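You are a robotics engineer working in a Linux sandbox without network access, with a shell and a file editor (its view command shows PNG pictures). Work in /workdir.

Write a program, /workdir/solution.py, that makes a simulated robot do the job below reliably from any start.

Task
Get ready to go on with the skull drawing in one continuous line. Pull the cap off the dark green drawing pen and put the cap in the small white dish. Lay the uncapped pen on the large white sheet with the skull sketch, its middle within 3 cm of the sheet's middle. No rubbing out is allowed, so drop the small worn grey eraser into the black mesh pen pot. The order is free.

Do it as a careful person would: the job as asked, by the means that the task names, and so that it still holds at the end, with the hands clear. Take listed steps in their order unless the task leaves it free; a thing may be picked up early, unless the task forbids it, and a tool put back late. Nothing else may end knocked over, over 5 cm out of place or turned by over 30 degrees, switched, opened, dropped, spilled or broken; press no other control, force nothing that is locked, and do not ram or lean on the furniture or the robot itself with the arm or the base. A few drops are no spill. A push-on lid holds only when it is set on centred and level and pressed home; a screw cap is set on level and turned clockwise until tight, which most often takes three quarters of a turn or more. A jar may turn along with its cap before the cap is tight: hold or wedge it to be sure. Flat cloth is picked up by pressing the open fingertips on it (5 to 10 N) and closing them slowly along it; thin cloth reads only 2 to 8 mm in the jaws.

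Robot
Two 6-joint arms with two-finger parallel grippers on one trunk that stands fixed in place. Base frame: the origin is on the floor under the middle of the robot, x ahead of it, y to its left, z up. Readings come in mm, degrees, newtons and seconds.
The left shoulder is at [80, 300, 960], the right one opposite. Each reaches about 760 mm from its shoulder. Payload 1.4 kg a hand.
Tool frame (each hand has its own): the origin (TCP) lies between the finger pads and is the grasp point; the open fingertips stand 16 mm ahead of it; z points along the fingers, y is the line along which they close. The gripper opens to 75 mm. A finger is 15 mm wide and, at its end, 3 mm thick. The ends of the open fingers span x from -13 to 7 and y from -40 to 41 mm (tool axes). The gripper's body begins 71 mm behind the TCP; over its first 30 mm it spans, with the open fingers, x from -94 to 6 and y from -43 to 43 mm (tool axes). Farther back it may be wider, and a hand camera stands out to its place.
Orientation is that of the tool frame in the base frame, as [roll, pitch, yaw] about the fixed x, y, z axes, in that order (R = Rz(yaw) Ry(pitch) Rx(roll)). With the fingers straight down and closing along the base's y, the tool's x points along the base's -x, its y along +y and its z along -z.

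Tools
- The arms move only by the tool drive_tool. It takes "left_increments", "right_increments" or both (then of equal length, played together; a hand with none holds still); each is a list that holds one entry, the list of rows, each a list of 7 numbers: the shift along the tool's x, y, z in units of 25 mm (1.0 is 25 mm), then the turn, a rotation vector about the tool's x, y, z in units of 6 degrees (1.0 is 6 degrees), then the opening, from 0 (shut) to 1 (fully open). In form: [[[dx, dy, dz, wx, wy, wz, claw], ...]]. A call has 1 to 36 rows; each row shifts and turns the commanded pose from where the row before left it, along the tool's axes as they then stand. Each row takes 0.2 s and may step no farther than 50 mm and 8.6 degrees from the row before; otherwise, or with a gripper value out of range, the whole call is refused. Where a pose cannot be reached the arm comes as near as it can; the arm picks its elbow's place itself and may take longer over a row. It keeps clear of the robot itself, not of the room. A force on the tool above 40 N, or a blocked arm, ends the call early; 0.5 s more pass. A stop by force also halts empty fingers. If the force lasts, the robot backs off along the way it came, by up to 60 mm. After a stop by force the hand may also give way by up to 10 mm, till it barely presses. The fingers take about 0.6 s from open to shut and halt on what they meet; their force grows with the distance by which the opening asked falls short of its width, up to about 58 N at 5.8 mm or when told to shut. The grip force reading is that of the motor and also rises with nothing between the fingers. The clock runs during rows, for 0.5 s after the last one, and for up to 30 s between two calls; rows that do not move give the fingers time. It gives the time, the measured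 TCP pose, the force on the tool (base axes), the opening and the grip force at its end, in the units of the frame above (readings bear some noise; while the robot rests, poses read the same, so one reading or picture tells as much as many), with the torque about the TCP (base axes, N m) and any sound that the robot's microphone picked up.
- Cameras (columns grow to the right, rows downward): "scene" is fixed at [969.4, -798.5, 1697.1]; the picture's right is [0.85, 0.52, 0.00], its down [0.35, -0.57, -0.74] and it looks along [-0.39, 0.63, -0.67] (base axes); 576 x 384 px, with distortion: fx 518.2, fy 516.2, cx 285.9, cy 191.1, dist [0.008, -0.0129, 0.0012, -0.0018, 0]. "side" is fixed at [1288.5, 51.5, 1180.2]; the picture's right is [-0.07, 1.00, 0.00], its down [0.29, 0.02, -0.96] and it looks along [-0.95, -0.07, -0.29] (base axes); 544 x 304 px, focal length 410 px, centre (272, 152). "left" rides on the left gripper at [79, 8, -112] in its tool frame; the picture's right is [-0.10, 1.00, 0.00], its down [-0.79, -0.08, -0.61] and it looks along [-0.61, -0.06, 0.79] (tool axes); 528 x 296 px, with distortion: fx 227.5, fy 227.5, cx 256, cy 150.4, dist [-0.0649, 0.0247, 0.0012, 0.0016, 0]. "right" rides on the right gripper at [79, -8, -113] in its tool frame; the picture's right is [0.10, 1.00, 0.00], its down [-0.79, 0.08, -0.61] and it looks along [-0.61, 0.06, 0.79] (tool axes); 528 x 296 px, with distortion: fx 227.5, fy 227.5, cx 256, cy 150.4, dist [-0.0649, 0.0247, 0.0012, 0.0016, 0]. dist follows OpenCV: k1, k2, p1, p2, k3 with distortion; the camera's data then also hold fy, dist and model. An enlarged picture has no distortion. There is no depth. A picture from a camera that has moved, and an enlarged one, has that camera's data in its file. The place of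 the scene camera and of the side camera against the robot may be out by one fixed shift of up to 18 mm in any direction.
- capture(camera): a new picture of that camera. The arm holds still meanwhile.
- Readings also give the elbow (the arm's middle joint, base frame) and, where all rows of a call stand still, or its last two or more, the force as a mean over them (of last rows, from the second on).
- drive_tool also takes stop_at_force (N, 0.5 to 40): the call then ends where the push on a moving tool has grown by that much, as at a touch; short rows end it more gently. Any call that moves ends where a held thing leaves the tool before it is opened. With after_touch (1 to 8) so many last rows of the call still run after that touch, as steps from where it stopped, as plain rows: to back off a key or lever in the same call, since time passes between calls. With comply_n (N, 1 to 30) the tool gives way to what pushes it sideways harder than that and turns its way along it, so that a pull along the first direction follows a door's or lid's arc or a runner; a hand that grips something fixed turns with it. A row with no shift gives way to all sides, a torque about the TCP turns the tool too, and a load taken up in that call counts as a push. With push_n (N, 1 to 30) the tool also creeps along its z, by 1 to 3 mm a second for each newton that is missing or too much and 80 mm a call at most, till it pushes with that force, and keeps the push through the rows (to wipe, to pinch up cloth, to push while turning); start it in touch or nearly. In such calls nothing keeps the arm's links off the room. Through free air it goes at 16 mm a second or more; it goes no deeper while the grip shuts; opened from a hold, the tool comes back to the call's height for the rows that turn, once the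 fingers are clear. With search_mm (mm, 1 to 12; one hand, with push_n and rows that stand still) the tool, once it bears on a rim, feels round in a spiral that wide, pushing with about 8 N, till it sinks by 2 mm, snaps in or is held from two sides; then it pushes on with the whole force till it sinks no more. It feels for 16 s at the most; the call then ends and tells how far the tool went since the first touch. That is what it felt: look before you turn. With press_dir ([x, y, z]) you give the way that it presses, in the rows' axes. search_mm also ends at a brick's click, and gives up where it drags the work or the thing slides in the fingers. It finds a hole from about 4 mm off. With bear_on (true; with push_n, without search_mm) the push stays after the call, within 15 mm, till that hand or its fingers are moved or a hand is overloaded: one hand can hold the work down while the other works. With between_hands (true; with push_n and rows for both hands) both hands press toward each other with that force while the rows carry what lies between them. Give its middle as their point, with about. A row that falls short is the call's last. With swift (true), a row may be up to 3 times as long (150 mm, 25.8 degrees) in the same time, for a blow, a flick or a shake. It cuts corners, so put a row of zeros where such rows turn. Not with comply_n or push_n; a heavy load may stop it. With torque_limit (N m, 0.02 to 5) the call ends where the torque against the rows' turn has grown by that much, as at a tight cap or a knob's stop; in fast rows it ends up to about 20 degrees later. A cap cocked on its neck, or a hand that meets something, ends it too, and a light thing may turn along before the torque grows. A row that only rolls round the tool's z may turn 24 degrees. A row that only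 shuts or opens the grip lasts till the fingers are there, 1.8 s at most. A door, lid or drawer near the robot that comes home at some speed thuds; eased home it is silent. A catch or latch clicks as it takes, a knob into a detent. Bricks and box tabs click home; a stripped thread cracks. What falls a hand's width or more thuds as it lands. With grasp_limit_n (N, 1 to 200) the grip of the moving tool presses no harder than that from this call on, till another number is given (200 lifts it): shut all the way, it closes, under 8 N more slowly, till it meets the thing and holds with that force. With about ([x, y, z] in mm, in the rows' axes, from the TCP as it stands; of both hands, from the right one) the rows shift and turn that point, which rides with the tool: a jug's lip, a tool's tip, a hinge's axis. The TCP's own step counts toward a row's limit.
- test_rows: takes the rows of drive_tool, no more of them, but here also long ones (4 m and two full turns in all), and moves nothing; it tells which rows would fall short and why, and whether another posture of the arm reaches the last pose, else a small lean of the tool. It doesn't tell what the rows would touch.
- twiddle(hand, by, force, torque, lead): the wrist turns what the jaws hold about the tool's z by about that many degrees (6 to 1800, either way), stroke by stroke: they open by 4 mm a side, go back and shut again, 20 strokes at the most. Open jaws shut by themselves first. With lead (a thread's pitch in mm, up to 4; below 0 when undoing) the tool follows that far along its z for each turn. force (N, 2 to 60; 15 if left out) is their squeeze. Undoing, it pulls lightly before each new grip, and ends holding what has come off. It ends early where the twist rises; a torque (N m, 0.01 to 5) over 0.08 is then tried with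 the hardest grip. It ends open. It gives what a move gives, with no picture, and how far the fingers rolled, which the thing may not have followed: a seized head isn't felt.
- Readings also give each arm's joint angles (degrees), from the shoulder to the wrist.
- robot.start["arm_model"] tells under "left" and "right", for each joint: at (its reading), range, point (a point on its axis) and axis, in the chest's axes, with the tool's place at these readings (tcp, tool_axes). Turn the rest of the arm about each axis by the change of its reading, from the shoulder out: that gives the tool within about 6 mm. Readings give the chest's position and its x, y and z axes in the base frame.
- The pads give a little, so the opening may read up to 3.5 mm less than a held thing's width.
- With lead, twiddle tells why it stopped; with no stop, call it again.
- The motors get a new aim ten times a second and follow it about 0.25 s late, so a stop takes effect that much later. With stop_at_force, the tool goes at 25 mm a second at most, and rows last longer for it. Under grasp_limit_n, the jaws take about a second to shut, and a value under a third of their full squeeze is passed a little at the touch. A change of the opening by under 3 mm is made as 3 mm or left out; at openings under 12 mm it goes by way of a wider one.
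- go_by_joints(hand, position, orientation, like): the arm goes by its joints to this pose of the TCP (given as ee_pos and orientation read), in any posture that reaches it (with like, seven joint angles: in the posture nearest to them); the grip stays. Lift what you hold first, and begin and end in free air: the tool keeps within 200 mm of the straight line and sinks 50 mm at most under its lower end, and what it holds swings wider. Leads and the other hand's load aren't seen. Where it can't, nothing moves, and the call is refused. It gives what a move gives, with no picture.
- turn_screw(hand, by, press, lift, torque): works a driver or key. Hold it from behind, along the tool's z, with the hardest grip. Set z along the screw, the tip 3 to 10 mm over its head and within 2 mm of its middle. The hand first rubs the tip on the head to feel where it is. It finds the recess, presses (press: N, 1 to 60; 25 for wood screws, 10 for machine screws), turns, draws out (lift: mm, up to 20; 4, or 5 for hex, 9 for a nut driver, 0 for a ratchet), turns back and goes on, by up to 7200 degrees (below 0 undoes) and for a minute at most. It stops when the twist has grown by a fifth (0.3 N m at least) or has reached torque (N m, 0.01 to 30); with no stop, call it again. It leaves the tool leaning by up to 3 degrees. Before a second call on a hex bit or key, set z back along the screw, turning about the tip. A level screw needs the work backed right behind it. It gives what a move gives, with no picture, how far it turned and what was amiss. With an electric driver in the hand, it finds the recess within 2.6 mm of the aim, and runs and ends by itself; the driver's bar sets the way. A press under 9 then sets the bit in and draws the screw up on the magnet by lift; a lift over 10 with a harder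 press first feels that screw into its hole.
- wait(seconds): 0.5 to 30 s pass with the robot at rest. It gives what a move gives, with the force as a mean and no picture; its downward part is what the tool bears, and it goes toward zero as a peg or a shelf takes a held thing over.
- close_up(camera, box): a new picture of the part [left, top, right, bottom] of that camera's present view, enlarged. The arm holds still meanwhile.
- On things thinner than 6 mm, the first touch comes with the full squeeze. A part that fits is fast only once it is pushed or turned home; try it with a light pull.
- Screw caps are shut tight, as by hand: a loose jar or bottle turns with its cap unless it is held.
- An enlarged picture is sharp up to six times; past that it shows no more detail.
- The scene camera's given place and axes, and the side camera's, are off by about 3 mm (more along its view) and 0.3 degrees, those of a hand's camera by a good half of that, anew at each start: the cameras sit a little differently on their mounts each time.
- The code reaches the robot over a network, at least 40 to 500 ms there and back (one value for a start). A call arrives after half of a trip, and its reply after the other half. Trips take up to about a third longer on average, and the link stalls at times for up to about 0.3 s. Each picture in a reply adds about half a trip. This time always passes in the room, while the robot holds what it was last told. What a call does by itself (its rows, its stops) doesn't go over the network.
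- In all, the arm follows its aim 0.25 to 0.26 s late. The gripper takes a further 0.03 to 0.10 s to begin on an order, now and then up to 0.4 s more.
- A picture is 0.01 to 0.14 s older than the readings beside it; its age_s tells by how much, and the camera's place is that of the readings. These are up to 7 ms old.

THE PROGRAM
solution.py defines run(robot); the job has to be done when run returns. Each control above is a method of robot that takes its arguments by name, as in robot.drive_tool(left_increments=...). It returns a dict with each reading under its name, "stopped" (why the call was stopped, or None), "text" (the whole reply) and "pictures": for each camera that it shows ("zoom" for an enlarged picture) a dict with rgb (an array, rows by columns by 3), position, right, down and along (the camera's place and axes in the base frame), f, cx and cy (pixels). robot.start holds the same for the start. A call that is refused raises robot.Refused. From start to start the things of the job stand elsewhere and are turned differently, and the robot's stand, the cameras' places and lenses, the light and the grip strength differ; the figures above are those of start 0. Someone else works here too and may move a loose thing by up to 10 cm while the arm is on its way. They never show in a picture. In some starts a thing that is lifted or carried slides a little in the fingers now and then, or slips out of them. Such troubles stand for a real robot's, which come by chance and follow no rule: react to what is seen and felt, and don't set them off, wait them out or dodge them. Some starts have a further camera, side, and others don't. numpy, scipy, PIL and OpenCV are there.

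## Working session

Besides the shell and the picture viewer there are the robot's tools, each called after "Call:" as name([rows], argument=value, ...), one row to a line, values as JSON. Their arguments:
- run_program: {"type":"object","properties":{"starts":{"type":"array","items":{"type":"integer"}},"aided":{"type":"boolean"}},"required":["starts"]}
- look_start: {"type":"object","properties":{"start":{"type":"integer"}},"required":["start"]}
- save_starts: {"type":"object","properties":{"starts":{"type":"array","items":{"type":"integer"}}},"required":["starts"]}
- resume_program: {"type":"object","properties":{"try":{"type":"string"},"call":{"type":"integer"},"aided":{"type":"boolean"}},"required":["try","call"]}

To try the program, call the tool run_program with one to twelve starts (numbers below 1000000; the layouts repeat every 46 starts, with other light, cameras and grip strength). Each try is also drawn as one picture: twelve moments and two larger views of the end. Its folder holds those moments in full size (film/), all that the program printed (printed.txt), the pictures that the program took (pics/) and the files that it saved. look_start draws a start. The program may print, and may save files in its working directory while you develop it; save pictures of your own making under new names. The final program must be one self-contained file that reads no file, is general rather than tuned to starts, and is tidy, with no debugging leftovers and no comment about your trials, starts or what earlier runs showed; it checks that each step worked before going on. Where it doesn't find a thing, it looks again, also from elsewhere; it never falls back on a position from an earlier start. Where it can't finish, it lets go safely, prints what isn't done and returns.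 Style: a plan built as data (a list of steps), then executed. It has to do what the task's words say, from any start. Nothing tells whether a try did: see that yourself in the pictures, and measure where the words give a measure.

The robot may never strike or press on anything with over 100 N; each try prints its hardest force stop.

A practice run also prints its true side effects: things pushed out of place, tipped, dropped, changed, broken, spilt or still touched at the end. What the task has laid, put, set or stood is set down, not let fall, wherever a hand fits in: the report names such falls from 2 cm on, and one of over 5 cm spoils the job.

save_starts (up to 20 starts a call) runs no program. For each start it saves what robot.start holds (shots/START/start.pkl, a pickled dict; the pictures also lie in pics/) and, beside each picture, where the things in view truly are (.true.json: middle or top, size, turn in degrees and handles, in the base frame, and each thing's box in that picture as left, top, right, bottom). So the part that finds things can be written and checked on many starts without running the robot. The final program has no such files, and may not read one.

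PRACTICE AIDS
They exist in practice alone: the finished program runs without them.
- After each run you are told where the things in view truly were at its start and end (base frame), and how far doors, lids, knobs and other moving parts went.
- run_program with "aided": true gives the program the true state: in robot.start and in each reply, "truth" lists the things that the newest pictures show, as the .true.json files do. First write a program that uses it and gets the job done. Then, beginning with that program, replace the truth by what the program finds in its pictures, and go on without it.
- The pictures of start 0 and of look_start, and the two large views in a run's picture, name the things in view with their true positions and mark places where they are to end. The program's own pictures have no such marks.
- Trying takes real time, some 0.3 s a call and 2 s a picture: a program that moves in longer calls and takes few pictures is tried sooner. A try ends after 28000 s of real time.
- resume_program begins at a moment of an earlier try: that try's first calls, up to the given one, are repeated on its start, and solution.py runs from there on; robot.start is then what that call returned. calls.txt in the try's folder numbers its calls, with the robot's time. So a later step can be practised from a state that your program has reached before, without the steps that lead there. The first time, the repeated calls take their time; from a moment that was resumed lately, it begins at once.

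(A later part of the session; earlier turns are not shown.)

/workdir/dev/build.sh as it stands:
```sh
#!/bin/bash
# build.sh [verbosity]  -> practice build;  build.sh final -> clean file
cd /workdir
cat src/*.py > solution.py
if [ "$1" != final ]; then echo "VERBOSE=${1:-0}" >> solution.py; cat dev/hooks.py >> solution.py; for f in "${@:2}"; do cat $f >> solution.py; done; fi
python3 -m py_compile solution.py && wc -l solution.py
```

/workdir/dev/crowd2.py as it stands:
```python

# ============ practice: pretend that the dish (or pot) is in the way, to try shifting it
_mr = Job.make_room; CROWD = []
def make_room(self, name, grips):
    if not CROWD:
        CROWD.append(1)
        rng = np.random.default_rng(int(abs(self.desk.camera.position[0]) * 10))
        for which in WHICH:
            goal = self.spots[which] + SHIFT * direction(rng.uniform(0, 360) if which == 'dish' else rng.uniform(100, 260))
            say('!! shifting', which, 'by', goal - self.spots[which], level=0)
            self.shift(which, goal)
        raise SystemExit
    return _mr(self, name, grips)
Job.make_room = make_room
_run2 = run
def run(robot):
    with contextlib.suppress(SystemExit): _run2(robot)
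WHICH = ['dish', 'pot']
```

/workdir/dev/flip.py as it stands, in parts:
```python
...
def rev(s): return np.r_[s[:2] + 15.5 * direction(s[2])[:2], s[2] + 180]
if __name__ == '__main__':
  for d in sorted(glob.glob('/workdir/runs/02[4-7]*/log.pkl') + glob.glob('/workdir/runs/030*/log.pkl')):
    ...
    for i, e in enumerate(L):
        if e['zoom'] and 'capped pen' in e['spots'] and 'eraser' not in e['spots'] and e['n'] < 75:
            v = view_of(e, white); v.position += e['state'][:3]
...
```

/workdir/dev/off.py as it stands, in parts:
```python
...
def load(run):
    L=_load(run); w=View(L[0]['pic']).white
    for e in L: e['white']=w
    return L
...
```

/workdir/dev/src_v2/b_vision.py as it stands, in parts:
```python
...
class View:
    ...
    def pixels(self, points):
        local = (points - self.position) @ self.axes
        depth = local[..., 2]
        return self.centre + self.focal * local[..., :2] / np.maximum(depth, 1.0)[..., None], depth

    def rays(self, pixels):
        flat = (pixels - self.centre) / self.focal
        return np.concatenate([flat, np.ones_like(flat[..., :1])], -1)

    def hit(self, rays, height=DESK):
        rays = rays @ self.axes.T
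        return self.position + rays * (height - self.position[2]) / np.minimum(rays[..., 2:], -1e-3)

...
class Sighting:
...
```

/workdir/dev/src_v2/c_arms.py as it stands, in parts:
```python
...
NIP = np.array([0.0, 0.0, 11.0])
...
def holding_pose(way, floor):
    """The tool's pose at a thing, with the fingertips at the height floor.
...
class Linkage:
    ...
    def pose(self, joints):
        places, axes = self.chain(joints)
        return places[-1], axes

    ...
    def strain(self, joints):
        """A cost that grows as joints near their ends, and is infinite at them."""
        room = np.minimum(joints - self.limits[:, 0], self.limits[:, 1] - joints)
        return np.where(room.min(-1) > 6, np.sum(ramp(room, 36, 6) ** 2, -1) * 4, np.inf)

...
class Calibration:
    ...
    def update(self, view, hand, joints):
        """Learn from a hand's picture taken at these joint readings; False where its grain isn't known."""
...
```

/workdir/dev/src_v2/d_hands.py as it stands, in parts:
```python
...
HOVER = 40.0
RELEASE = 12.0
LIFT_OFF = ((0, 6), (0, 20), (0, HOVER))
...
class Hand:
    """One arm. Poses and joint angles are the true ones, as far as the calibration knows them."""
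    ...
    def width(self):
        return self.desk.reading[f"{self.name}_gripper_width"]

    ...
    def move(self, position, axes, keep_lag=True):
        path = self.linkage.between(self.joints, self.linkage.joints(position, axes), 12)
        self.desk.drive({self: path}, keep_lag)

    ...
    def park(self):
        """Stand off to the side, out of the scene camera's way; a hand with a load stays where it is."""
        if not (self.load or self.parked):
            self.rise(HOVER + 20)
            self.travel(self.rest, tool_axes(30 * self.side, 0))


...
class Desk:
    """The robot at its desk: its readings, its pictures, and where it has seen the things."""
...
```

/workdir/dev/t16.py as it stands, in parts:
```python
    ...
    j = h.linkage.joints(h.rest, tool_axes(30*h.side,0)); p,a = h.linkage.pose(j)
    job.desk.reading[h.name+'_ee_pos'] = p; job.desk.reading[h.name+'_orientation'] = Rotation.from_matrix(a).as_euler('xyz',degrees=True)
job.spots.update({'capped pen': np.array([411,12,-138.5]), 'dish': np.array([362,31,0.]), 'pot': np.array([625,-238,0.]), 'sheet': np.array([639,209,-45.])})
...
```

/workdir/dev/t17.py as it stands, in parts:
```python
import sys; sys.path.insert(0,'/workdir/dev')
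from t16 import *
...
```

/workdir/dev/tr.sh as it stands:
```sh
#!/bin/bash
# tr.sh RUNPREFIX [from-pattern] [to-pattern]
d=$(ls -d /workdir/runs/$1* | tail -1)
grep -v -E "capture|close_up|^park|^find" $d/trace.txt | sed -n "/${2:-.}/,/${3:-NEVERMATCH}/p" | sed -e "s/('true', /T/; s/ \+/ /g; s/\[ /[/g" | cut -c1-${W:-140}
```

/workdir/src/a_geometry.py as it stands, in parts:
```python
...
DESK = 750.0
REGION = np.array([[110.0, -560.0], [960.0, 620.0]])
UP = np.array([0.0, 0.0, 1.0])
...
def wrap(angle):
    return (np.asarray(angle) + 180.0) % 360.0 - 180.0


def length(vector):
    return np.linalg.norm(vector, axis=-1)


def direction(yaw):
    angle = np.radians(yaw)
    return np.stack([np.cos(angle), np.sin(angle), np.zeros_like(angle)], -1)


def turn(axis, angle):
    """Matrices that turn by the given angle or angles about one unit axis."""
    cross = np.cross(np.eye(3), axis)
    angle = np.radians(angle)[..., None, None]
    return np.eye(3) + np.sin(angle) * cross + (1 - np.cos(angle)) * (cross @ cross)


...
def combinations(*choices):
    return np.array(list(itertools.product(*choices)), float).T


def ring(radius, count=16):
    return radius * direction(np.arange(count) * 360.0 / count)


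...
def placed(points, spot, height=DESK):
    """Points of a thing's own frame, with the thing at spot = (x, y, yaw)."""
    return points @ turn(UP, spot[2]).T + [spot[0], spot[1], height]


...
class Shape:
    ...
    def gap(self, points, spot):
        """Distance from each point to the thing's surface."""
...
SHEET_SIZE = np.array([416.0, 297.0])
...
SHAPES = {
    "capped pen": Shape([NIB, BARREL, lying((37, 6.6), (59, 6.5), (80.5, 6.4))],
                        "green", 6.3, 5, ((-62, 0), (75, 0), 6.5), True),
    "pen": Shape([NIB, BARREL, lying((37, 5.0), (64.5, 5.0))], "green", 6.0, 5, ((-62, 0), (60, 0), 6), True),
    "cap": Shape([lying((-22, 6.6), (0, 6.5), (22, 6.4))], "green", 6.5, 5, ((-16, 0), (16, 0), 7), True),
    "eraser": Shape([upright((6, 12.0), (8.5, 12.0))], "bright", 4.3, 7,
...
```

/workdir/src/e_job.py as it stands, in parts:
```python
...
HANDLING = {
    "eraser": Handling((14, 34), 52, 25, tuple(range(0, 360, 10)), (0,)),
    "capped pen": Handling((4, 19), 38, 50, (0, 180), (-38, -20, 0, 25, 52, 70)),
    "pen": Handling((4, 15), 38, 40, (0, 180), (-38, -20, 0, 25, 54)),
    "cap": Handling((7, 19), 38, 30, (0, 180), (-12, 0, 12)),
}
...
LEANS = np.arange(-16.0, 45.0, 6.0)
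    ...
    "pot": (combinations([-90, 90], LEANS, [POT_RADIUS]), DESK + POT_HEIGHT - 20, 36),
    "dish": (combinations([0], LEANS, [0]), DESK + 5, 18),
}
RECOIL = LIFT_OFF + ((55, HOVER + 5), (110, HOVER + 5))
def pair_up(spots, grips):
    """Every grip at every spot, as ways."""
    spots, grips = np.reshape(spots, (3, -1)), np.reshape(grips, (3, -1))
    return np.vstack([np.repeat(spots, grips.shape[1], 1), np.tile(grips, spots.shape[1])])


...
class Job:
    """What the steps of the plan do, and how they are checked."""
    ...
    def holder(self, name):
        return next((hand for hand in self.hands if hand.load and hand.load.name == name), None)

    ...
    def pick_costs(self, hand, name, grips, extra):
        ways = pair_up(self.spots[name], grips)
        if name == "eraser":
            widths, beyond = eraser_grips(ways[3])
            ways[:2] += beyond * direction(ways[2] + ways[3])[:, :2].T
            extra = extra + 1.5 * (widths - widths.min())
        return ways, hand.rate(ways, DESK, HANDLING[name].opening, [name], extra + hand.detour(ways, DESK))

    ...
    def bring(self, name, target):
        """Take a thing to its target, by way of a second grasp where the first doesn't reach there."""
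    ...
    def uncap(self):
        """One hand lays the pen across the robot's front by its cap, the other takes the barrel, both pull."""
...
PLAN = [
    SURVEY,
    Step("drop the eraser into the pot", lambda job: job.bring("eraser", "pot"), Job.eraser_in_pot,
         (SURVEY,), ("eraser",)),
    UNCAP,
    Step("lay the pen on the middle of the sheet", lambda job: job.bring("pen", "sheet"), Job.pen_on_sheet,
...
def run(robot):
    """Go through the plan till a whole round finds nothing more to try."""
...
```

Call:
run_program(starts=[1,35,40], aided=true)

```text
start 1: the program ran to its end; ended at 70 s after 52 calls; force stops 0; side effects: none; picture: runs/045_start1/film.png
truly, at the start (base frame, mm): drawing pen middle [411.0, 12.0, 756.0], turned 133.0 degrees; mixing dish middle [219.0, 141.0, 765.0], turned 150.0 degrees; drawing sheet middle [639.0, 209.0, 750.0], its own corners [[390.0, 250.0, 750.0], [679.0, -42.0, 758.0], [890.0, 169.0, 754.0], [593.0, 465.0, 754.0]], 100% lying open; worn eraser middle [508.0, -81.0, 754.0], turned 14.0 degrees; pen pot middle [600.0, -188.0, 799.0], turned -178.0 degrees; blank sheet middle [441.0, 527.0, 750.0], its own corners [[262.0, 500.0, 750.0], [407.0, 349.0, 753.0], [620.0, 555.0, 757.0], [475.0, 706.0, 750.0]], 100% lying open; brown wrapping paper middle [297.0, 514.0, 752.0], its own corners [[133.0, 507.0, 750.0], [330.0, 389.0, 752.0], [475.0, 516.0, 753.0], [217.0, 689.0, 756.0]], 100% lying open; buff packing paper middle [318.0, 542.0, 752.0], its own corners [[117.0, 575.0, 756.0], [341.0, 357.0, 760.0], [509.0, 515.0, 761.0], [286.0, 745.0, 756.0]], 100% lying open; pen cap middle [367.0, -27.0, 756.0], turned 133.0 degrees; white pastel pencil middle [640.0, 547.0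, 754.0], turned -52.0 degrees; model skull middle [782.0, 496.0, 826.0], turned -5.0 degrees
truly, at the end (base frame, mm): drawing pen middle [411.0, 12.0, 756.0], turned 133.0 degrees; mixing dish middle [233.0, 122.0, 765.0], turned 149.0 degrees; drawing sheet middle [639.0, 209.0, 750.0], its own corners [[390.0, 250.0, 750.0], [679.0, -42.0, 758.0], [890.0, 169.0, 754.0], [593.0, 465.0, 754.0]], 100% lying open; worn eraser middle [508.0, -81.0, 754.0], turned 14.0 degrees; pen pot middle [563.0, -180.0, 799.0], turned -163.0 degrees; brown wrapping paper middle [297.0, 514.0, 752.0], its own corners [[133.0, 507.0, 750.0], [330.0, 389.0, 752.0], [475.0, 516.0, 753.0], [217.0, 689.0, 756.0]], 100% lying open; buff packing paper middle [318.0, 542.0, 752.0], its own corners [[117.0, 575.0, 756.0], [341.0, 357.0, 760.0], [509.0, 515.0, 761.0], [286.0, 745.0, 756.0]], 100% lying open; blank sheet middle [441.0, 527.0, 750.0], its own corners [[262.0, 500.0, 750.0], [407.0, 349.0, 753.0], [620.0, 555.0, 757.0], [475.0, 706.0, 750.0]], 100% lying open; white pastel pencil middle [640.0, 547.0, 754.0], turned -52.0 degrees; turntable plate middle [594.0, 764.0, 788.0], turned to -0.0 degrees (shut 0.0, open 360.0)
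truly, parts that move: turntable plate turns from 0 (shut) to 360 (open) degrees: -0 at the start, -0 to -0 on the way, -0 at the end
!! shifting dish by [ 21.9 -27.3   0. ]
!! shifting pot by [-34.    8.5   0. ]
calls 52 pics 23 cpu 8

start 35: the program ran to its end; ended at 165 s after 140 calls; force stops 0; side effects: none; picture: runs/045_start35/film.png
truly, at the start (base frame, mm): drawing pen middle [376.0, 48.0, 756.0], turned 133.0 degrees; mixing dish middle [238.0, 103.0, 765.0], turned -138.0 degrees; drawing sheet middle [603.0, 245.0, 750.0], its own corners [[354.0, 285.0, 750.0], [643.0, -7.0, 758.0], [854.0, 204.0, 754.0], [557.0, 501.0, 754.0]], 100% lying open; worn eraser middle [437.0, -89.0, 754.0], turned 138.0 degrees; pen pot middle [694.0, -168.0, 799.0], turned -29.0 degrees; blank sheet middle [406.0, 563.0, 750.0], its own corners [[226.0, 535.0, 750.0], [372.0, 384.0, 753.0], [585.0, 591.0, 757.0], [440.0, 741.0, 750.0]], 100% lying open; brown wrapping paper middle [262.0, 550.0, 752.0], its own corners [[98.0, 543.0, 750.0], [294.0, 424.0, 752.0], [439.0, 551.0, 753.0], [181.0, 724.0, 756.0]], 100% lying open; pen cap middle [332.0, 9.0, 756.0], turned 133.0 degrees; buff packing paper middle [283.0, 578.0, 752.0], its own corners [[81.0, 611.0, 756.0], [306.0, 392.0, 760.0], [474.0, 550.0, 761.0], [251.0, 780.0, 756.0]], 100% lying open; white pastel pencil middle [605.0, 582.0, 754.0], turned -52.0 degrees; ink bottle cap middle [809.0, 341.0, 803.0], turned -25.0 degrees; ink bottle middle [809.0, 341.0, 778.0], turned -25.0 degrees; model skull middle [747.0, 531.0, 826.0], turned -5.0 degrees
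truly, at the end (base frame, mm): drawing pen middle [595.0, 248.0, 756.0], turned -149.0 degrees; mixing dish middle [245.0, 139.0, 765.0], turned -138.0 degrees; drawing sheet middle [600.0, 244.0, 750.0], its own corners [[351.0, 282.0, 750.0], [642.0, -7.0, 758.0], [851.0, 206.0, 754.0], [551.0, 499.0, 754.0]], 100% lying open; worn eraser middle [647.0, -102.0, 758.0], turned 120.0 degrees; pen pot middle [639.0, -101.0, 799.0], turned -28.0 degrees; brown wrapping paper middle [262.0, 550.0, 752.0], its own corners [[98.0, 543.0, 750.0], [294.0, 424.0, 752.0], [439.0, 551.0, 753.0], [181.0, 724.0, 756.0]], 100% lying open; buff packing paper middle [283.0, 578.0, 752.0], its own corners [[81.0, 611.0, 756.0], [306.0, 392.0, 760.0], [474.0, 550.0, 761.0], [251.0, 780.0, 756.0]], 100% lying open; blank sheet middle [406.0, 563.0, 750.0], its own corners [[226.0, 535.0, 750.0], [372.0, 384.0, 753.0], [585.0, 591.0, 757.0], [440.0, 741.0, 750.0]], 100% lying open; white pastel pencil middle [605.0, 582.0, 754.0], turned -52.0 degrees; pen cap middle [251.0, 144.0, 763.0], turned 179.0 degrees; turntable plate middle [559.0, 799.0, 788.0], turned to -0.0 degrees (shut 0.0, open 360.0); model turntable middle [559.0, 799.0, 765.0], turned -45.0 degrees
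truly, parts that move: turntable plate turns from 0 (shut) to 360 (open) degrees: -0 at the start, -0 to -0 on the way, -0 at the end
!! shifting dish by [ 3.  34.9  0. ]
!! shifting pot by [-33.   11.6   0. ]
!! call 34 shift the pot is no longer where it was
The job is done.
calls 140 pics 60 cpu 21

start 40: the program ran to its end; ended at 72 s after 53 calls; force stops 0; side effects: none; picture: runs/045_start40/film.png
truly, at the start (base frame, mm): drawing pen middle [411.0, 83.0, 756.0], turned 133.0 degrees; mixing dish middle [243.0, 183.0, 765.0], turned -119.0 degrees; drawing sheet middle [639.0, 280.0, 750.0], its own corners [[390.0, 321.0, 750.0], [679.0, 29.0, 758.0], [890.0, 239.0, 754.0], [593.0, 536.0, 754.0]], 100% lying open; worn eraser middle [531.0, 38.0, 754.0], turned 88.0 degrees; pen pot middle [656.0, -150.0, 799.0], turned -145.0 degrees; pen cap middle [367.0, 44.0, 756.0], turned 133.0 degrees; blank sheet middle [441.0, 598.0, 750.0], its own corners [[262.0, 570.0, 750.0], [407.0, 419.0, 753.0], [620.0, 626.0, 757.0], [475.0, 777.0, 750.0]], 100% lying open; brown wrapping paper middle [297.0, 585.0, 752.0], its own corners [[133.0, 578.0, 750.0], [330.0, 459.0, 752.0], [475.0, 586.0, 753.0], [217.0, 760.0, 756.0]], 100% lying open; buff packing paper middle [318.0, 613.0, 752.0], its own corners [[117.0, 646.0, 756.0], [341.0, 428.0, 760.0], [509.0, 586.0, 761.0], [286.0, 815.0, 756.0]], 100% lying open; white pastel pencil middle [640.0, 618.0, 754.0], turned -52.0 degrees
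truly, at the end (base frame, mm): drawing pen middle [411.0, 83.0, 756.0], turned 133.0 degrees; mixing dish middle [248.0, 161.0, 765.0], turned -118.0 degrees; drawing sheet middle [639.0, 280.0, 750.0], its own corners [[390.0, 321.0, 750.0], [679.0, 29.0, 758.0], [890.0, 239.0, 754.0], [593.0, 536.0, 754.0]], 100% lying open; worn eraser middle [531.0, 38.0, 754.0], turned 88.0 degrees; pen pot middle [630.0, -143.0, 799.0], turned -144.0 degrees; brown wrapping paper middle [297.0, 585.0, 752.0], its own corners [[133.0, 578.0, 750.0], [330.0, 459.0, 752.0], [475.0, 586.0, 753.0], [217.0, 760.0, 756.0]], 100% lying open; buff packing paper middle [318.0, 613.0, 752.0], its own corners [[117.0, 646.0, 756.0], [341.0, 428.0, 760.0], [509.0, 586.0, 761.0], [286.0, 815.0, 756.0]], 100% lying open; blank sheet middle [441.0, 598.0, 750.0], its own corners [[262.0, 570.0, 750.0], [407.0, 419.0, 753.0], [620.0, 626.0, 757.0], [475.0, 777.0, 750.0]], 100% lying open; white pastel pencil middle [640.0, 618.0, 754.0], turned -52.0 degrees
!! shifting dish by [  8.1 -34.1   0. ]
!! shifting pot by [-34.7   4.7   0. ]
calls 53 pics 23 cpu 7
```

```bash
cd /workdir && W=130 dev/tr.sh 045_start1 "shift" | grep -v -E "^ cal|see (pot|sheet|capped|eraser)" | head -22; echo; W=130 dev/tr.sh 045_start35 "shifting pot" "STEP" | grep -v -E "^ cal|see (sheet|capped|eraser|dish)" | head -30
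```

```text
!! shifting dish by [21.9 -27.3 0. ]
shift dish
 14 14.1 r n1 [302.3 -483. 946. ] lean 2.2 roll -1.6 lag [0.1 0.2 1.8] F [2.3, -2.5, 0.8] w 18.0 0.0 
 15 20.0 r n25 [221.5 136.9 831.1] lean 44.6 roll -0.5 lag [-1.4 -2.5 -4.9] F [2.2, 3.4, 0.9] w 18.0 0.2 
 see dish pic 12 [223.4 137.2 0. ] 0.91/0.92 T[219.0, 141.0, 765.0])
 18 22.8 r n2 [223.2 126.9 805.2] lean 37.9 roll 0.5 lag [0.4 1. -2.4] F [-3.3, -5.5, 1.1] w 18.0 0.2 
 see dish pic 14 [224.1 137.2 0. ] 0.92/0.77 T[219.0, 141.0, 765.0])
 21 25.3 r n2 [225.2 131.4 787.2] lean 37.7 roll 0.1 lag [1. 0.2 -4.1] F [1.5, 1.3, -0.3] w 18.0 0.0 
 22 26.5 r n2 [228.1 135.6 773.5] lean 38.7 roll -0.7 lag [-1.3 -4.9 -7.9] F [0.8, -0.1, 2.5] w 18.0 0.1 
 23 27.5 r n1 [228.2 136. 773.1] lean 38.8 roll -0.7 lag [-1.5 -5.3 -12.5] F [-0.9, -1.1, 4.7] w 18.3 0.2 
 24 28.8 r n3 [239.3 124.4 772. ] lean 41.0 roll -0.5 lag [2.8 -16.2 -11.1] F [-1.4, 1.4, 2.9] w 18.3 0.1 
 25 30.0 r n2 [244.6 115.7 772.4] lean 39.7 roll -1.2 lag [1.8 -18.8 -11.1] F [1.8, 4.5, 1.1] w 18.0 0.1 
 26 31.8 r n5 [242.7 113.3 810.8] lean 38.9 roll -0.7 lag [1.9 2.3 9.2] F [0.0, -0.6, -2.9] w 18.0 0.0 
 27 37.6 r n25 [299. -478.6 945.7] lean 0.6 roll 0.4 lag [0.9 -1.4 4.2] F [-2.4, 1.9, -2.9] w 18.0 0.0 
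 see dish pic 15 [237.1 118.3 0. ] 0.90/1.00 T[233.0, 122.0, 765.0])
 see dish pic 16 [237.1 118.3 0. ] 0.95/1.00 T[233.0, 122.0, 765.0])
!! shifting pot by [-34. 8.5 0. ]
shift pot
 30 39.8 r n1 [298.6 -479.4 947.2] lean 0.5 roll 0.3 lag [1.3 -0.6 2.7] F [0.1, 0.7, -1.9] w 36.0 0.0 
 31 43.4 r n14 [591.5 -230.8 905.3] lean 31.8 roll -0.1 lag [5.1 1.8 -5.3] F [-1.3, -0.8, 0.5] w 36.0 0.1 
 see dish pic 18 [237.8 118.7 0. ] 0.91/1.00 T[233.0, 122.0, 765.0])
 34 46.3 r n3 [602.1 -225.8 883.8] lean 32.8 roll 0.3 lag [-0.6 -0.4 -8.2] F [3.7, 0.7, 3.0] w 36.0 0.0 

!! shifting pot by [-33. 11.6 0. ]
shift pot
 31 33.4 r n1 [299.4 -479.3 947.9] lean 0.4 roll 0.2 lag [0.6 -0.7 2.2] F [2.1, -0.7, 0.3] w 35.7 0.1 
 32 37.6 r n18 [664.9 -132.1 905.1] lean 44.0 roll 0.2 lag [0.6 1.6 -6.1] F [-13.4, -2.8, -1.7] w 35.7 0.1 
 see pot pic 18 None T[639.0, -101.0, 799.0])
 see pot pic 18 None T[639.0, -101.0, 799.0])
!! call 34 shift the pot is no longer where it was
let_go
 35 42.8 r n18 [302.4 -479.3 947.2] lean 0.4 roll 0.3 lag [-2.4 -0.7 2.9] F [5.5, -4.2, 0.3] w 35.7 0.0 
== check drop the eraser into the pot False
== STEP drop the eraser into the pot
```

```bash
cd /workdir && sed -i 's/DESK + 5, 18),/DESK + 5, 33),/' src/e_job.py && sed -i "s/^WHICH = .*/WHICH = ['dish']/" dev/crowd2.py && dev/build.sh 0 dev/crowd2.py
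```

```text
1653 solution.py
```

Call:
run_program(starts=[1,40,9], aided=true)

```text
start 1: the program ran to its end; ended at 43 s after 32 calls; force stops 0; side effects: none; picture: runs/046_start1/film.png
truly, at the start (base frame, mm): drawing pen middle [411.0, 12.0, 756.0], turned 133.0 degrees; mixing dish middle [219.0, 141.0, 765.0], turned 150.0 degrees; drawing sheet middle [639.0, 209.0, 750.0], its own corners [[390.0, 250.0, 750.0], [679.0, -42.0, 758.0], [890.0, 169.0, 754.0], [593.0, 465.0, 754.0]], 100% lying open; worn eraser middle [508.0, -81.0, 754.0], turned 14.0 degrees; pen pot middle [600.0, -188.0, 799.0], turned -178.0 degrees; blank sheet middle [441.0, 527.0, 750.0], its own corners [[262.0, 500.0, 750.0], [407.0, 349.0, 753.0], [620.0, 555.0, 757.0], [475.0, 706.0, 750.0]], 100% lying open; brown wrapping paper middle [297.0, 514.0, 752.0], its own corners [[133.0, 507.0, 750.0], [330.0, 389.0, 752.0], [475.0, 516.0, 753.0], [217.0, 689.0, 756.0]], 100% lying open; buff packing paper middle [318.0, 542.0, 752.0], its own corners [[117.0, 575.0, 756.0], [341.0, 357.0, 760.0], [509.0, 515.0, 761.0], [286.0, 745.0, 756.0]], 100% lying open; pen cap middle [367.0, -27.0, 756.0], turned 133.0 degrees; white pastel pencil middle [640.0, 547.0, 754.0], turned -52.0 degrees; model skull middle [782.0, 496.0, 826.0], turned -5.0 degrees
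truly, at the end (base frame, mm): drawing pen middle [411.0, 12.0, 756.0], turned 133.0 degrees; mixing dish middle [239.0, 107.0, 765.0], turned 148.0 degrees; drawing sheet middle [639.0, 209.0, 750.0], its own corners [[390.0, 250.0, 750.0], [679.0, -42.0, 758.0], [890.0, 169.0, 754.0], [593.0, 465.0, 754.0]], 100% lying open; worn eraser middle [508.0, -81.0, 754.0], turned 14.0 degrees; pen pot middle [600.0, -188.0, 799.0], turned -178.0 degrees; brown wrapping paper middle [297.0, 514.0, 752.0], its own corners [[133.0, 507.0, 750.0], [330.0, 389.0, 752.0], [475.0, 516.0, 753.0], [217.0, 689.0, 756.0]], 100% lying open; buff packing paper middle [318.0, 542.0, 752.0], its own corners [[117.0, 575.0, 756.0], [341.0, 357.0, 760.0], [509.0, 515.0, 761.0], [286.0, 745.0, 756.0]], 100% lying open; blank sheet middle [441.0, 527.0, 750.0], its own corners [[262.0, 500.0, 750.0], [407.0, 349.0, 753.0], [620.0, 555.0, 757.0], [475.0, 706.0, 750.0]], 100% lying open; white pastel pencil middle [640.0, 547.0, 754.0], turned -52.0 degrees; turntable plate middle [594.0, 764.0, 788.0], turned to -0.0 degrees (shut 0.0, open 360.0)
truly, parts that move: turntable plate turns from 0 (shut) to 360 (open) degrees: -0 at the start, -0 to -0 on the way, -0 at the end
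!! shifting dish by [ 21.9 -27.3   0. ]
calls 32 pics 19 cpu 7

start 40: the program ran to its end; ended at 39 s after 29 calls; force stops 0; side effects: none; picture: runs/046_start40/film.png
truly, at the start (base frame, mm): drawing pen middle [411.0, 83.0, 756.0], turned 133.0 degrees; mixing dish middle [243.0, 183.0, 765.0], turned -119.0 degrees; drawing sheet middle [639.0, 280.0, 750.0], its own corners [[390.0, 321.0, 750.0], [679.0, 29.0, 758.0], [890.0, 239.0, 754.0], [593.0, 536.0, 754.0]], 100% lying open; worn eraser middle [531.0, 38.0, 754.0], turned 88.0 degrees; pen pot middle [656.0, -150.0, 799.0], turned -145.0 degrees; pen cap middle [367.0, 44.0, 756.0], turned 133.0 degrees; blank sheet middle [441.0, 598.0, 750.0], its own corners [[262.0, 570.0, 750.0], [407.0, 419.0, 753.0], [620.0, 626.0, 757.0], [475.0, 777.0, 750.0]], 100% lying open; brown wrapping paper middle [297.0, 585.0, 752.0], its own corners [[133.0, 578.0, 750.0], [330.0, 459.0, 752.0], [475.0, 586.0, 753.0], [217.0, 760.0, 756.0]], 100% lying open; buff packing paper middle [318.0, 613.0, 752.0], its own corners [[117.0, 646.0, 756.0], [341.0, 428.0, 760.0], [509.0, 586.0, 761.0], [286.0, 815.0, 756.0]], 100% lying open; white pastel pencil middle [640.0, 618.0, 754.0], turned -52.0 degrees
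truly, at the end (base frame, mm): drawing pen middle [411.0, 83.0, 756.0], turned 133.0 degrees; mixing dish middle [244.0, 157.0, 765.0], turned -121.0 degrees; drawing sheet middle [639.0, 280.0, 750.0], its own corners [[390.0, 321.0, 750.0], [679.0, 29.0, 758.0], [890.0, 239.0, 754.0], [593.0, 536.0, 754.0]], 100% lying open; worn eraser middle [531.0, 38.0, 754.0], turned 88.0 degrees; pen pot middle [656.0, -150.0, 799.0], turned -145.0 degrees; brown wrapping paper middle [297.0, 585.0, 752.0], its own corners [[133.0, 578.0, 750.0], [330.0, 459.0, 752.0], [475.0, 586.0, 753.0], [217.0, 760.0, 756.0]], 100% lying open; buff packing paper middle [318.0, 613.0, 752.0], its own corners [[117.0, 646.0, 756.0], [341.0, 428.0, 760.0], [509.0, 586.0, 761.0], [286.0, 815.0, 756.0]], 100% lying open; blank sheet middle [441.0, 598.0, 750.0], its own corners [[262.0, 570.0, 750.0], [407.0, 419.0, 753.0], [620.0, 626.0, 757.0], [475.0, 777.0, 750.0]], 100% lying open; white pastel pencil middle [640.0, 618.0, 754.0], turned -52.0 degrees
!! shifting dish by [  8.1 -34.1   0. ]
calls 29 pics 17 cpu 6

start 9: the program ran to its end; ended at 37 s after 30 calls; force stops 0; side effects: none; picture: runs/046_start9/film.png
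truly, at the start (base frame, mm): drawing pen middle [447.0, 48.0, 756.0], turned 133.0 degrees; mixing dish middle [403.0, 208.0, 765.0], turned -95.0 degrees; drawing sheet middle [674.0, 245.0, 750.0], its own corners [[425.0, 285.0, 750.0], [714.0, -7.0, 758.0], [925.0, 204.0, 754.0], [628.0, 501.0, 754.0]], 100% lying open; worn eraser middle [486.0, -9.0, 754.0], turned -54.0 degrees; pen pot middle [600.0, -9.0, 799.0], turned -26.0 degrees; brown wrapping paper middle [333.0, 550.0, 752.0], its own corners [[169.0, 543.0, 750.0], [365.0, 424.0, 752.0], [510.0, 551.0, 753.0], [252.0, 724.0, 756.0]], 100% lying open; blank sheet middle [477.0, 563.0, 750.0], its own corners [[297.0, 535.0, 750.0], [443.0, 384.0, 753.0], [656.0, 591.0, 757.0], [510.0, 741.0, 750.0]], 100% lying open; buff packing paper middle [354.0, 578.0, 752.0], its own corners [[152.0, 611.0, 756.0], [377.0, 392.0, 760.0], [545.0, 550.0, 761.0], [321.0, 780.0, 756.0]], 100% lying open; pen cap middle [402.0, 9.0, 756.0], turned 133.0 degrees; white pastel pencil middle [675.0, 582.0, 754.0], turned -52.0 degrees
truly, at the end (base frame, mm): drawing pen middle [447.0, 48.0, 756.0], turned 133.0 degrees; mixing dish middle [428.0, 186.0, 765.0], turned -95.0 degrees; drawing sheet middle [674.0, 245.0, 750.0], its own corners [[425.0, 285.0, 750.0], [714.0, -7.0, 758.0], [925.0, 204.0, 754.0], [628.0, 501.0, 754.0]], 100% lying open; worn eraser middle [486.0, -9.0, 754.0], turned -54.0 degrees; pen pot middle [600.0, -9.0, 799.0], turned -26.0 degrees; brown wrapping paper middle [333.0, 550.0, 752.0], its own corners [[169.0, 543.0, 750.0], [365.0, 424.0, 752.0], [510.0, 551.0, 753.0], [252.0, 724.0, 756.0]], 100% lying open; buff packing paper middle [354.0, 578.0, 752.0], its own corners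 [[152.0, 611.0, 756.0], [377.0, 392.0, 760.0], [545.0, 550.0, 761.0], [321.0, 780.0, 756.0]], 100% lying open; blank sheet middle [477.0, 563.0, 750.0], its own corners [[297.0, 535.0, 750.0], [443.0, 384.0, 753.0], [656.0, 591.0, 757.0], [510.0, 741.0, 750.0]], 100% lying open
!! shifting dish by [ 26.8 -22.5   0. ]
calls 30 pics 17 cpu 6
```

```bash
cd /workdir && cat > dev/dry.py <<'E'
"""planning only: perfect motion and perception on random layouts"""
import sys, time, traceback, io; sys.path.insert(0,'/workdir/dev')
from flip import *
STARTS = [f'/workdir/shots/{i}/start.pkl' for i in range(20)]
W = {}; NOTES = []; ROOM = [99, '']; NAME = [None]; VERB = False
def put(desk, h, j):
    p, a = h.linkage.pose(j)
    desk.reading[h.name+'_ee_pos'] = p; desk.reading[h.name+'_orientation'] = Rotation.from_matrix(a).as_euler('xyz', degrees=True); h.aim = h.read_joints
def drive(self, paths, keep_lag):
    for h, path in paths.items():
        put(self, h, path[-1])
Desk.drive = drive
def set_jaws(self, opening, rows=1, **o):
    self.opening = min(opening, 75)
    self.desk.reading[self.name+'_gripper_width'] = self.opening or {'eraser': 20, 'capped pen': 11.6, 'pen': 10.3, 'cap': 11.6, None: 3}[NAME[0]]
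Hand.set_jaws = set_jaws
Hand.sink = lambda self, p, a, touch=True: self.move(p, a)
_rel = Hand.release
def release(self, wider=RELEASE):
    if self.load:
        p, a = self.pose; f, lean, along = self.load.grip
        yaw = np.degrees(np.arctan2(-a[0,1], a[1,1])) - f
        W[self.load.name] = np.r_[(p + a @ NIP - along * direction(yaw))[:2], yaw]
    _rel(self, wider)
Hand.release = release
_take = Job.take
def take(self, hand, name, *a, **k):
    NAME[0] = name; _take(self, hand, name, *a, **k); NAME[0] = None; NOTES.append('take %s %s %s' % (hand.name[0], name, hand.load.grip))
Job.take = take
_shift = Job.shift
def shift(self, name, goal):
    NOTES.append('SHIFT ' + name); W[name] = goal; _shift(self, name, goal)
Job.shift = shift
def pull(self, c, p, ahead):
    for h, d in ((c, 20), (p, -70)):
        at, ax = h.pose; h.move(at + d * ahead + (HOVER + 3) * UP, ax)
    W.pop('capped pen')
Job.pull_apart = pull
def find(self, name, views=()):
    self.spots[name] = W[name].copy(); return Sighting(self.spots[name], 1, 1, None)
Desk.find = find
Desk.watch = lambda *a, **k: None
Desk.hand_view = lambda *a: None
def survey(self):
    for h in self.hands: h.park()
    bare = np.ones(np.int32(REGION[1]-REGION[0])[::-1], np.uint8); outl = []
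    for n in ('sheet','dish','pot','eraser','capped pen'):
        self.desk.find(n); P = placed(SHAPES[n].points, W[n]); outl.append(cv2.convexHull(np.int32(P[:, :2] - REGION[0])))
        if n not in HANDLING:
            cam = self.desk.camera; Q = cam.hit(cam.rays(cam.pixels(P)[0]))[:, :2]
            hull = cv2.convexHull(np.int32(Q - REGION[0])); cv2.fillConvexPoly(bare, hull, 0); cv2.polylines(bare, [hull], True, 0, 8)
    between = cv2.fillConvexPoly(np.zeros_like(bare), cv2.convexHull(np.vstack(outl)), 1)
    self.free = cv2.distanceTransform(bare & between, cv2.DIST_L2, 3)
near = lambda job, n, t, r: n in W and not job.holder(n) and length(W[n][:2] - W[t][:2]) < r
PLAN[0].do = survey
PLAN[1].check = lambda j: near(j, 'eraser', 'pot', 15); PLAN[3].check = lambda j: near(j, 'pen', 'sheet', 15); PLAN[4].check = lambda j: near(j, 'cap', 'dish', 15)
PLAN[2].check = lambda j: 'capped pen' not in W
_lg = Job.let_go
def let_go(self, names):
    e = sys.exc_info()[1]
    if e: NOTES.append('!! %s @%s' % (e, '>'.join(f.name for f in traceback.extract_tb(e.__traceback__)[1:5])))
    _lg(self, names)
Job.let_go = let_go
TRIES = 3
def fits(L):
    for a, b in itertools.permutations(L, 2):
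        if b != 'sheet' and a != 'sheet':
            P = placed(SHAPES[a].points, L[a])
            if SHAPES[b].gap(P, L[b]).min() < 4 or b in ('pot','dish') and length(P[:, :2] - L[b][:2]).min() < 44: return False
    for a in L:
        if a != 'sheet':
            P = (placed(SHAPES[a].points, L[a]) - np.r_[L['sheet'][:2], 0]) @ turn(UP, L['sheet'][2])
            if (np.abs(P[:, :2]) < SHEET_SIZE / 2).all(1).any() or (L[a][:2] - L['sheet'][:2]).sum() < -545: return False
    return True
def layout(seed):
    rng = np.random.default_rng(seed)
    s = np.array([(639,209), (674,245), (603,245), (674,174), (639,280)][rng.integers(5)], float)
    while True:
        u = lambda a, b: np.r_[s + rng.uniform(a, b), rng.uniform(-180, 180)]
        L = {'sheet': np.r_[s, -45.], 'capped pen': np.r_[s + (-227.5, -197), -138.5], 'dish': u((-424,-200), (-240,58)), 'eraser': u((-258,-486), (-38,-230)), 'pot': u((-130,-447), (91,-200))}
        L['dish'][2] = L['pot'][2] = 0
        if seed % 2:
            n = ['capped pen', 'dish', 'eraser', 'pot'][seed // 2 % 4]
            L[n][:2] += rng.uniform(50, 100) * direction(rng.uniform(0, 360))[:2]
            if n == 'capped pen': L[n][2] += rng.uniform(-30, 30)
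        if fits(L) and max(length(L[n][:2] - (80, -300)) for n in ('pot', 'eraser')) < 665: return L
def one(seed):
    L = layout(seed); W.clear(); W.update({k: v.copy() for k, v in L.items()}); NOTES.clear()
    class R: start = pickle.load(open(STARTS[seed % 20], 'rb'))
    out = io.StringIO()
    with contextlib.redirect_stdout(out): run(R)
    return L, out.getvalue()
if __name__ == '__main__':
    for seed in (range(int(sys.argv[1]), int(sys.argv[2])) if len(sys.argv) == 3 else map(int, sys.argv[2:])):
        L, out = one(seed); ok = 'is done' in out
        odd = [n for n in NOTES if n[:2] in ('!!', 'SH')]
        print(seed, 'OK' if ok else 'FAIL', 'takes', sum(n.startswith('take') for n in NOTES), list(dict.fromkeys(odd)), '' if ok else {k: np.int32(v).tolist() for k, v in L.items()}, flush=True)
E
time python3 dev/dry.py 0 6
```

```text
0 OK takes 3 [] 
1 OK takes 4 [] 
2 OK takes 3 [] 
3 OK takes 3 [] 
4 OK takes 3 [] 
5 OK takes 3 [] 
real	0m13.214s
user	0m13.050s
sys	0m0.394s
```

```bash
cd /workdir && (OMP_NUM_THREADS=1 OPENBLAS_NUM_THREADS=1 timeout 560 python3 dev/dry.py 6 200 > dev/dry_a.txt 2>&1 & OMP_NUM_THREADS=1 OPENBLAS_NUM_THREADS=1 timeout 560 python3 dev/dry.py 200 400 > dev/dry_b.txt 2>&1; wait); cat dev/dry_a.txt dev/dry_b.txt | wc -l; cat dev/dry_a.txt dev/dry_b.txt | awk '{print $2,$4}' | sort | uniq -c; cat dev/dry_a.txt dev/dry_b.txt | grep -E "FAIL|!!" | cut -c1-330; grep -c SHIFT dev/dry_a.txt dev/dry_b.txt
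```

```text
394
      1 FAIL 10
      3 FAIL 2
      1 FAIL 20
    374 OK 3
     15 OK 4
53 FAIL takes 2 ["!! the hand can't get there @<lambda>>bring>fetch>take"] {'sheet': [674, 174, -45], 'capped pen': [446, -23, -138], 'dish': [360, 136, 0], 'eraser': [641, -75, 73], 'pot': [561, -74, 0]}
247 FAIL takes 2 ["!! the hand can't get there @<lambda>>bring>fetch>take"] {'sheet': [674, 245, -45], 'capped pen': [446, 48, -138], 'dish': [409, 186, 0], 'eraser': [598, -83, 88], 'pot': [532, -105, 0]}
251 FAIL takes 20 ["!! the hand can't get there @<lambda>>bring>deliver>descend"] {'sheet': [639, 209, -45], 'capped pen': [411, 12, -138], 'dish': [143, 226, 0], 'eraser': [525, -166, 39], 'pot': [648, -108, 0]}
383 FAIL takes 2 ["!! the hand can't get there @<lambda>>bring>fetch>take"] {'sheet': [674, 245, -45], 'capped pen': [446, 48, -138], 'dish': [363, 163, 0], 'eraser': [627, -61, 152], 'pot': [562, -104, 0]}
399 FAIL takes 10 ["!! the hand can't get there @uncap>set_aside>cheapest"] {'sheet': [639, 280, -45], 'capped pen': [411, 83, -138], 'dish': [339, 222, 0], 'eraser': [580, 4, -125], 'pot': [475, -3, 0]}
dev/dry_a.txt:6
dev/dry_b.txt:9
```

```bash
cd /workdir && cat > dev/t18.py <<'E'
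import sys; sys.path.insert(0,'/workdir/dev')
from dry import *
import dry
def setup(seed):
    L = layout(seed); W.clear(); W.update({k: v.copy() for k, v in L.items()})
    class R: start = pickle.load(open(STARTS[seed % 20], 'rb'))
    job = Job(R); survey(job); return job
if __name__ == '__main__':
  for seed in (53, 247, 383):
    job = setup(seed); grips = combinations(HANDLING['eraser'].facings, LEANS, [0]); home = job.spots['pot'].copy()
    print(seed, job.spots['eraser'], home, 'cam', job.desk.camera.position)
    for r in (35, 42):
        row = []
        for goal in home + ring(r, 12):
            job.spots['pot'] = goal
            vac = min(SHAPES[o].gap(placed(ring(42) + 8 * UP, goal), s).min() for o, s in job.spots.items() if o not in ('pot', 'sheet'))
            row.append('%s/%d' % (','.join('%.0f' % job.pick_costs(h, 'eraser', grips, 0.0)[1].min() for h in job.hands), vac))
        print('  ', r, ' '.join(row))
    job.spots['pot'] = home
    for h in job.hands:
        ways = pair_up(job.spots['eraser'], grips); st = h.strain(ways, DESK); ok = np.isfinite(st)
        if ok.any():
            p, a = holding_pose(ways[:, ok], DESK)
            room = np.min([h.room(p + up * UP, a, 52, ['eraser'])[0] for up in (6, 20, 40)], 0)
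            i = room.argmax(); print('  ', h.name, 'reachable', ok.sum(), 'best room %.1f' % room[i], 'heading', wrap(ways[2, ok][i] + ways[3, ok][i]), 'lean', ways[4, ok][i])
E
python3 dev/t18.py
```

```text
53 [641.34 -75.52  73.65] [561.71 -74.     0.  ] cam [1092.4  205.4 1379.9]
   35 inf,inf/-1 inf,inf/0 inf,inf/13 inf,inf/30 inf,inf/31 inf,inf/32 inf,inf/42 inf,inf/54 inf,inf/44 inf,inf/29 inf,inf/12 inf,inf/0
   42 inf,inf/-1 inf,inf/-1 inf,inf/14 inf,inf/34 inf,20/25 inf,17/26 inf,inf/38 inf,inf/57 inf,inf/49 inf,inf/32 inf,inf/12 inf,inf/-1
   right reachable 15 best room -3.4 heading 43.65166368332518 lean 44.0
247 [598.47 -83.44  88.59] [ 532.39 -105.43    0.  ] cam [ 921.9   26.6 1586.5]
   35 inf,inf/-1 inf,inf/-1 inf,inf/0 inf,inf/12 inf,inf/27 inf,inf/39 inf,inf/47 inf,inf/47 inf,inf/42 inf,inf/30 inf,inf/14 inf,inf/0
   42 inf,inf/-1 inf,inf/0 inf,inf/-1 inf,inf/13 inf,inf/32 inf,inf/45 inf,20/54 inf,inf/54 22,inf/49 inf,inf/35 inf,inf/17 inf,inf/0
   left reachable 3 best room -3.5 heading -31.41005860781621 lean 44.0
   right reachable 40 best room -3.0 heading 48.589941392183846 lean 26.0
383 [627.92 -61.76 152.34] [ 562.52 -104.48    0.  ] cam [1023.3   50.5 1483.9]
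   35 inf,inf/0 inf,inf/-1 inf,inf/-1 inf,inf/10 inf,inf/27 inf,inf/42 inf,inf/52 inf,inf/57 inf,inf/53 inf,inf/45 inf,inf/31 inf,inf/14
   42 inf,inf/-1 inf,inf/-1 inf,inf/-1 inf,inf/8 inf,inf/30 inf,inf/48 inf,inf/58 inf,inf/64 inf,20/60 inf,inf/50 inf,inf/34 inf,inf/13
   right reachable 16 best room -2.8 heading -7.655409988723932 lean 38.0
```

```bash
cd /workdir && cat > dev/t19.py <<'E'
import sys; sys.path.insert(0,'/workdir/dev')
from t18 import *
job = setup(399)
_ch = cheapest
_rate = Hand.rate
def rate(self, ways, floor, opening, ignore, extra, load=None, sweep=LIFT_OFF):
    c = _rate(self, ways, floor, opening, ignore, extra, load, sweep)
    rough = self.strain(ways, floor) + extra
    print('rate', self.name, ways.shape[1], 'finite rough', np.isfinite(rough).sum(), 'finite', np.isfinite(c).sum(), 'min %.1f' % c.min(initial=np.inf), 'recoil' if sweep is RECOIL else '')
    return c
job.bring('eraser', 'pot')
Hand.rate = rate
try: job.uncap()
except Trouble as e: print(e)
E
python3 dev/t19.py
```

```text
rate right 2 finite rough 2 finite 2 min 1.6 
rate right 2 finite rough 2 finite 2 min 1.6 
rate right 2 finite rough 2 finite 2 min 0.5 
rate right 2 finite rough 2 finite 2 min 0.1 
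rate right 2 finite rough 2 finite 2 min 0.1 
rate right 340 finite rough 36 finite 3 min 1006.6 recoil
rate left 340 finite rough 0 finite 0 min inf recoil
the hand can't get there
```

```bash
cd /workdir && cat > dev/dry2.py <<'E'
"""planning only: real layouts, one thing nudged after the survey"""
import sys, json; sys.path.insert(0,'/workdir/dev')
import dry
from dry import *
REAL = []
for i in range(20):
    T = {}
    for f in glob.glob(f'/workdir/shots/{i}/**/*.true.json', recursive=True):
        d = json.load(open(f)); d = d if isinstance(d, list) else next(v for v in d.values() if isinstance(v, list))
        for t in d: T[t['name']] = t.get('middle') or t.get('top')
    REAL.append([T[n][:2] for n in ('drawing sheet', 'mixing dish', 'worn eraser', 'pen pot')])
REAL += [[(603,245),(332,153),(525,-115),(496,33)], [(674,245),(331,157),(469,-163),(676,-113)], [(639,209),(277,85),(533,-159),(549,-13)], [(639,209),(320,174),(536,-190),(553,-72)],
 [(603,245),(238,103),(437,-89),(694,-168)], [(639,209),(362,31),(537,-47),(625,-238)], [(674,174),(413,95),(532,-123),(631,-156)], [(674,245),(250,248),(563,-41),(691,-145)],
 [(674,174),(404,52),(442,-132),(685,-269)], [(639,280),(243,183),(531,38),(656,-150)], [(639,209),(349,125),(542,-220),(663,-230)], [(674,174),(401,49),(574,-146),(672,-183)], [(674,174),(281,69),(465,-176),(613,-245)]]
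NUD = {}
def layout(seed):
    rng = np.random.default_rng(seed); s, d, e, p = map(np.array, REAL[seed // 4 % len(REAL)])
    L = {'sheet': np.r_[s, -45.], 'capped pen': np.r_[s + (-227.5, -197), -138.5], 'dish': np.r_[d, 0.], 'eraser': np.r_[e, rng.uniform(0, 360)], 'pot': np.r_[p, 0.]}
    n = ['capped pen', 'dish', 'eraser', 'pot'][seed % 4]; NUD.clear()
    for _ in range(200):
        M = dict(L); M[n] = L[n] + rng.uniform(50, 100) * direction(rng.uniform(0, 360))
        if fits(M) and length(M[n][:2] - (80, -300 if n != 'dish' else M[n][1])) < 665 and M[n][0] > 200: NUD[n] = M[n]; break
    return L
dry.layout = layout
def survey2(job):
    survey(job); W.update({k: v.copy() for k, v in NUD.items()}); job.spots.update({k: v.copy() for k, v in NUD.items()})
PLAN[0].do = survey2
if __name__ == '__main__':
    for seed in (range(int(sys.argv[1]), int(sys.argv[2])) if len(sys.argv) == 3 else map(int, sys.argv[2:])):
        L, out = one(seed); ok = 'is done' in out
        odd = [n for n in NOTES if n[:2] in ('!!', 'SH')]
        print(seed, 'OK' if ok else 'FAIL', 'takes', sum(n.startswith('take') for n in NOTES), list(dict.fromkeys(odd)), '' if ok else ({k: np.int32(v).tolist()[:2] for k, v in {**L, **NUD}.items()}, list(NUD)), flush=True)
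E
python3 dev/dry2.py 0 2 && (OMP_NUM_THREADS=1 OPENBLAS_NUM_THREADS=1 timeout 550 python3 dev/dry2.py 0 198 > dev/dry_a.txt 2>&1 & OMP_NUM_THREADS=1 OPENBLAS_NUM_THREADS=1 timeout 550 python3 dev/dry2.py 198 396 > dev/dry_b.txt 2>&1; wait); cat dev/dry_a.txt dev/dry_b.txt | awk '{print $2,$4}' | sort | uniq -c; cat dev/dry_a.txt dev/dry_b.txt | grep -E "FAIL|!!" | cut -c1-260; grep -c SHIFT dev/dry_a.txt dev/dry_b.txt
```

```text
      1 FAIL 10
      3 FAIL 2
      1 FAIL 20
    374 OK 3
     15 OK 4
53 FAIL takes 2 ["!! the hand can't get there @<lambda>>bring>fetch>take"] {'sheet': [674, 174, -45], 'capped pen': [446, -23, -138], 'dish': [360, 136, 0], 'eraser': [641, -75, 73], 'pot': [561, -74, 0]}
247 FAIL takes 2 ["!! the hand can't get there @<lambda>>bring>fetch>take"] {'sheet': [674, 245, -45], 'capped pen': [446, 48, -138], 'dish': [409, 186, 0], 'eraser': [598, -83, 88], 'pot': [532, -105, 0]}
251 FAIL takes 20 ["!! the hand can't get there @<lambda>>bring>deliver>descend"] {'sheet': [639, 209, -45], 'capped pen': [411, 12, -138], 'dish': [143, 226, 0], 'eraser': [525, -166, 39], 'pot': [648, -108, 0]}
383 FAIL takes 2 ["!! the hand can't get there @<lambda>>bring>fetch>take"] {'sheet': [674, 245, -45], 'capped pen': [446, 48, -138], 'dish': [363, 163, 0], 'eraser': [627, -61, 152], 'pot': [562, -104, 0]}
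399 FAIL takes 10 ["!! the hand can't get there @uncap>set_aside>cheapest"] {'sheet': [639, 280, -45], 'capped pen': [411, 83, -138], 'dish': [339, 222, 0], 'eraser': [580, 4, -125], 'pot': [475, -3, 0]}
dev/dry_a.txt:6
dev/dry_b.txt:9Traceback (most recent call last):
  File "/workdir/dev/dry2.py", line 11, in <module>
    REAL.append([T[n][:2] for n in ('drawing sheet', 'mixing dish', 'worn eraser', 'pen pot')])
                 ~~~~^^^^
TypeError: 'NoneType' object is not subscriptable
```

```bash
cd /workdir && rm dev/dry_a.txt dev/dry_b.txt; f=$(ls shots/0/pics/*scene*.true.json); head -c 420 $f | tr -d '\n ' ; echo; grep -n "truth" dev/hooks.py | head -3 | cut -c1-200
```

```text
{"time_s":0.0,"things":[{"name":"drawingpen","centre":[411.0,12.0,756.0],"size":[12.0,12.0,130.0],"yaw":133.0,"tilt":89,"foot_top_z":[747.0,765.0],"box":[253,199,292,207]},{"name":"mixingdish","centre":[247.0,267.0,765.0],"size":[90.0,88.0,29.0],"yaw":-172.0,"tilt":0,"foot_top_z":[750.0,779.0],"box":[252,119,283,141]},{"name":"drawingsheet","centre":[639.0,209.0,
25:        LOG.append(dict(n=NCALL[0], cam=kw.get('camera'), zoom=control == 'close_up', pic=pic, truth=r.get('truth'), state=self.calibration.state.copy(), spots={k: v.copy() for k, v in self.spots.i
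26:                        read={k: v for k, v in self.reading.items() if k not in ('pictures', 'truth', 'text')}))
40:    T = {t['name']: t for t in (LOG[-1]['truth'] or [])} if LOG else {}
```

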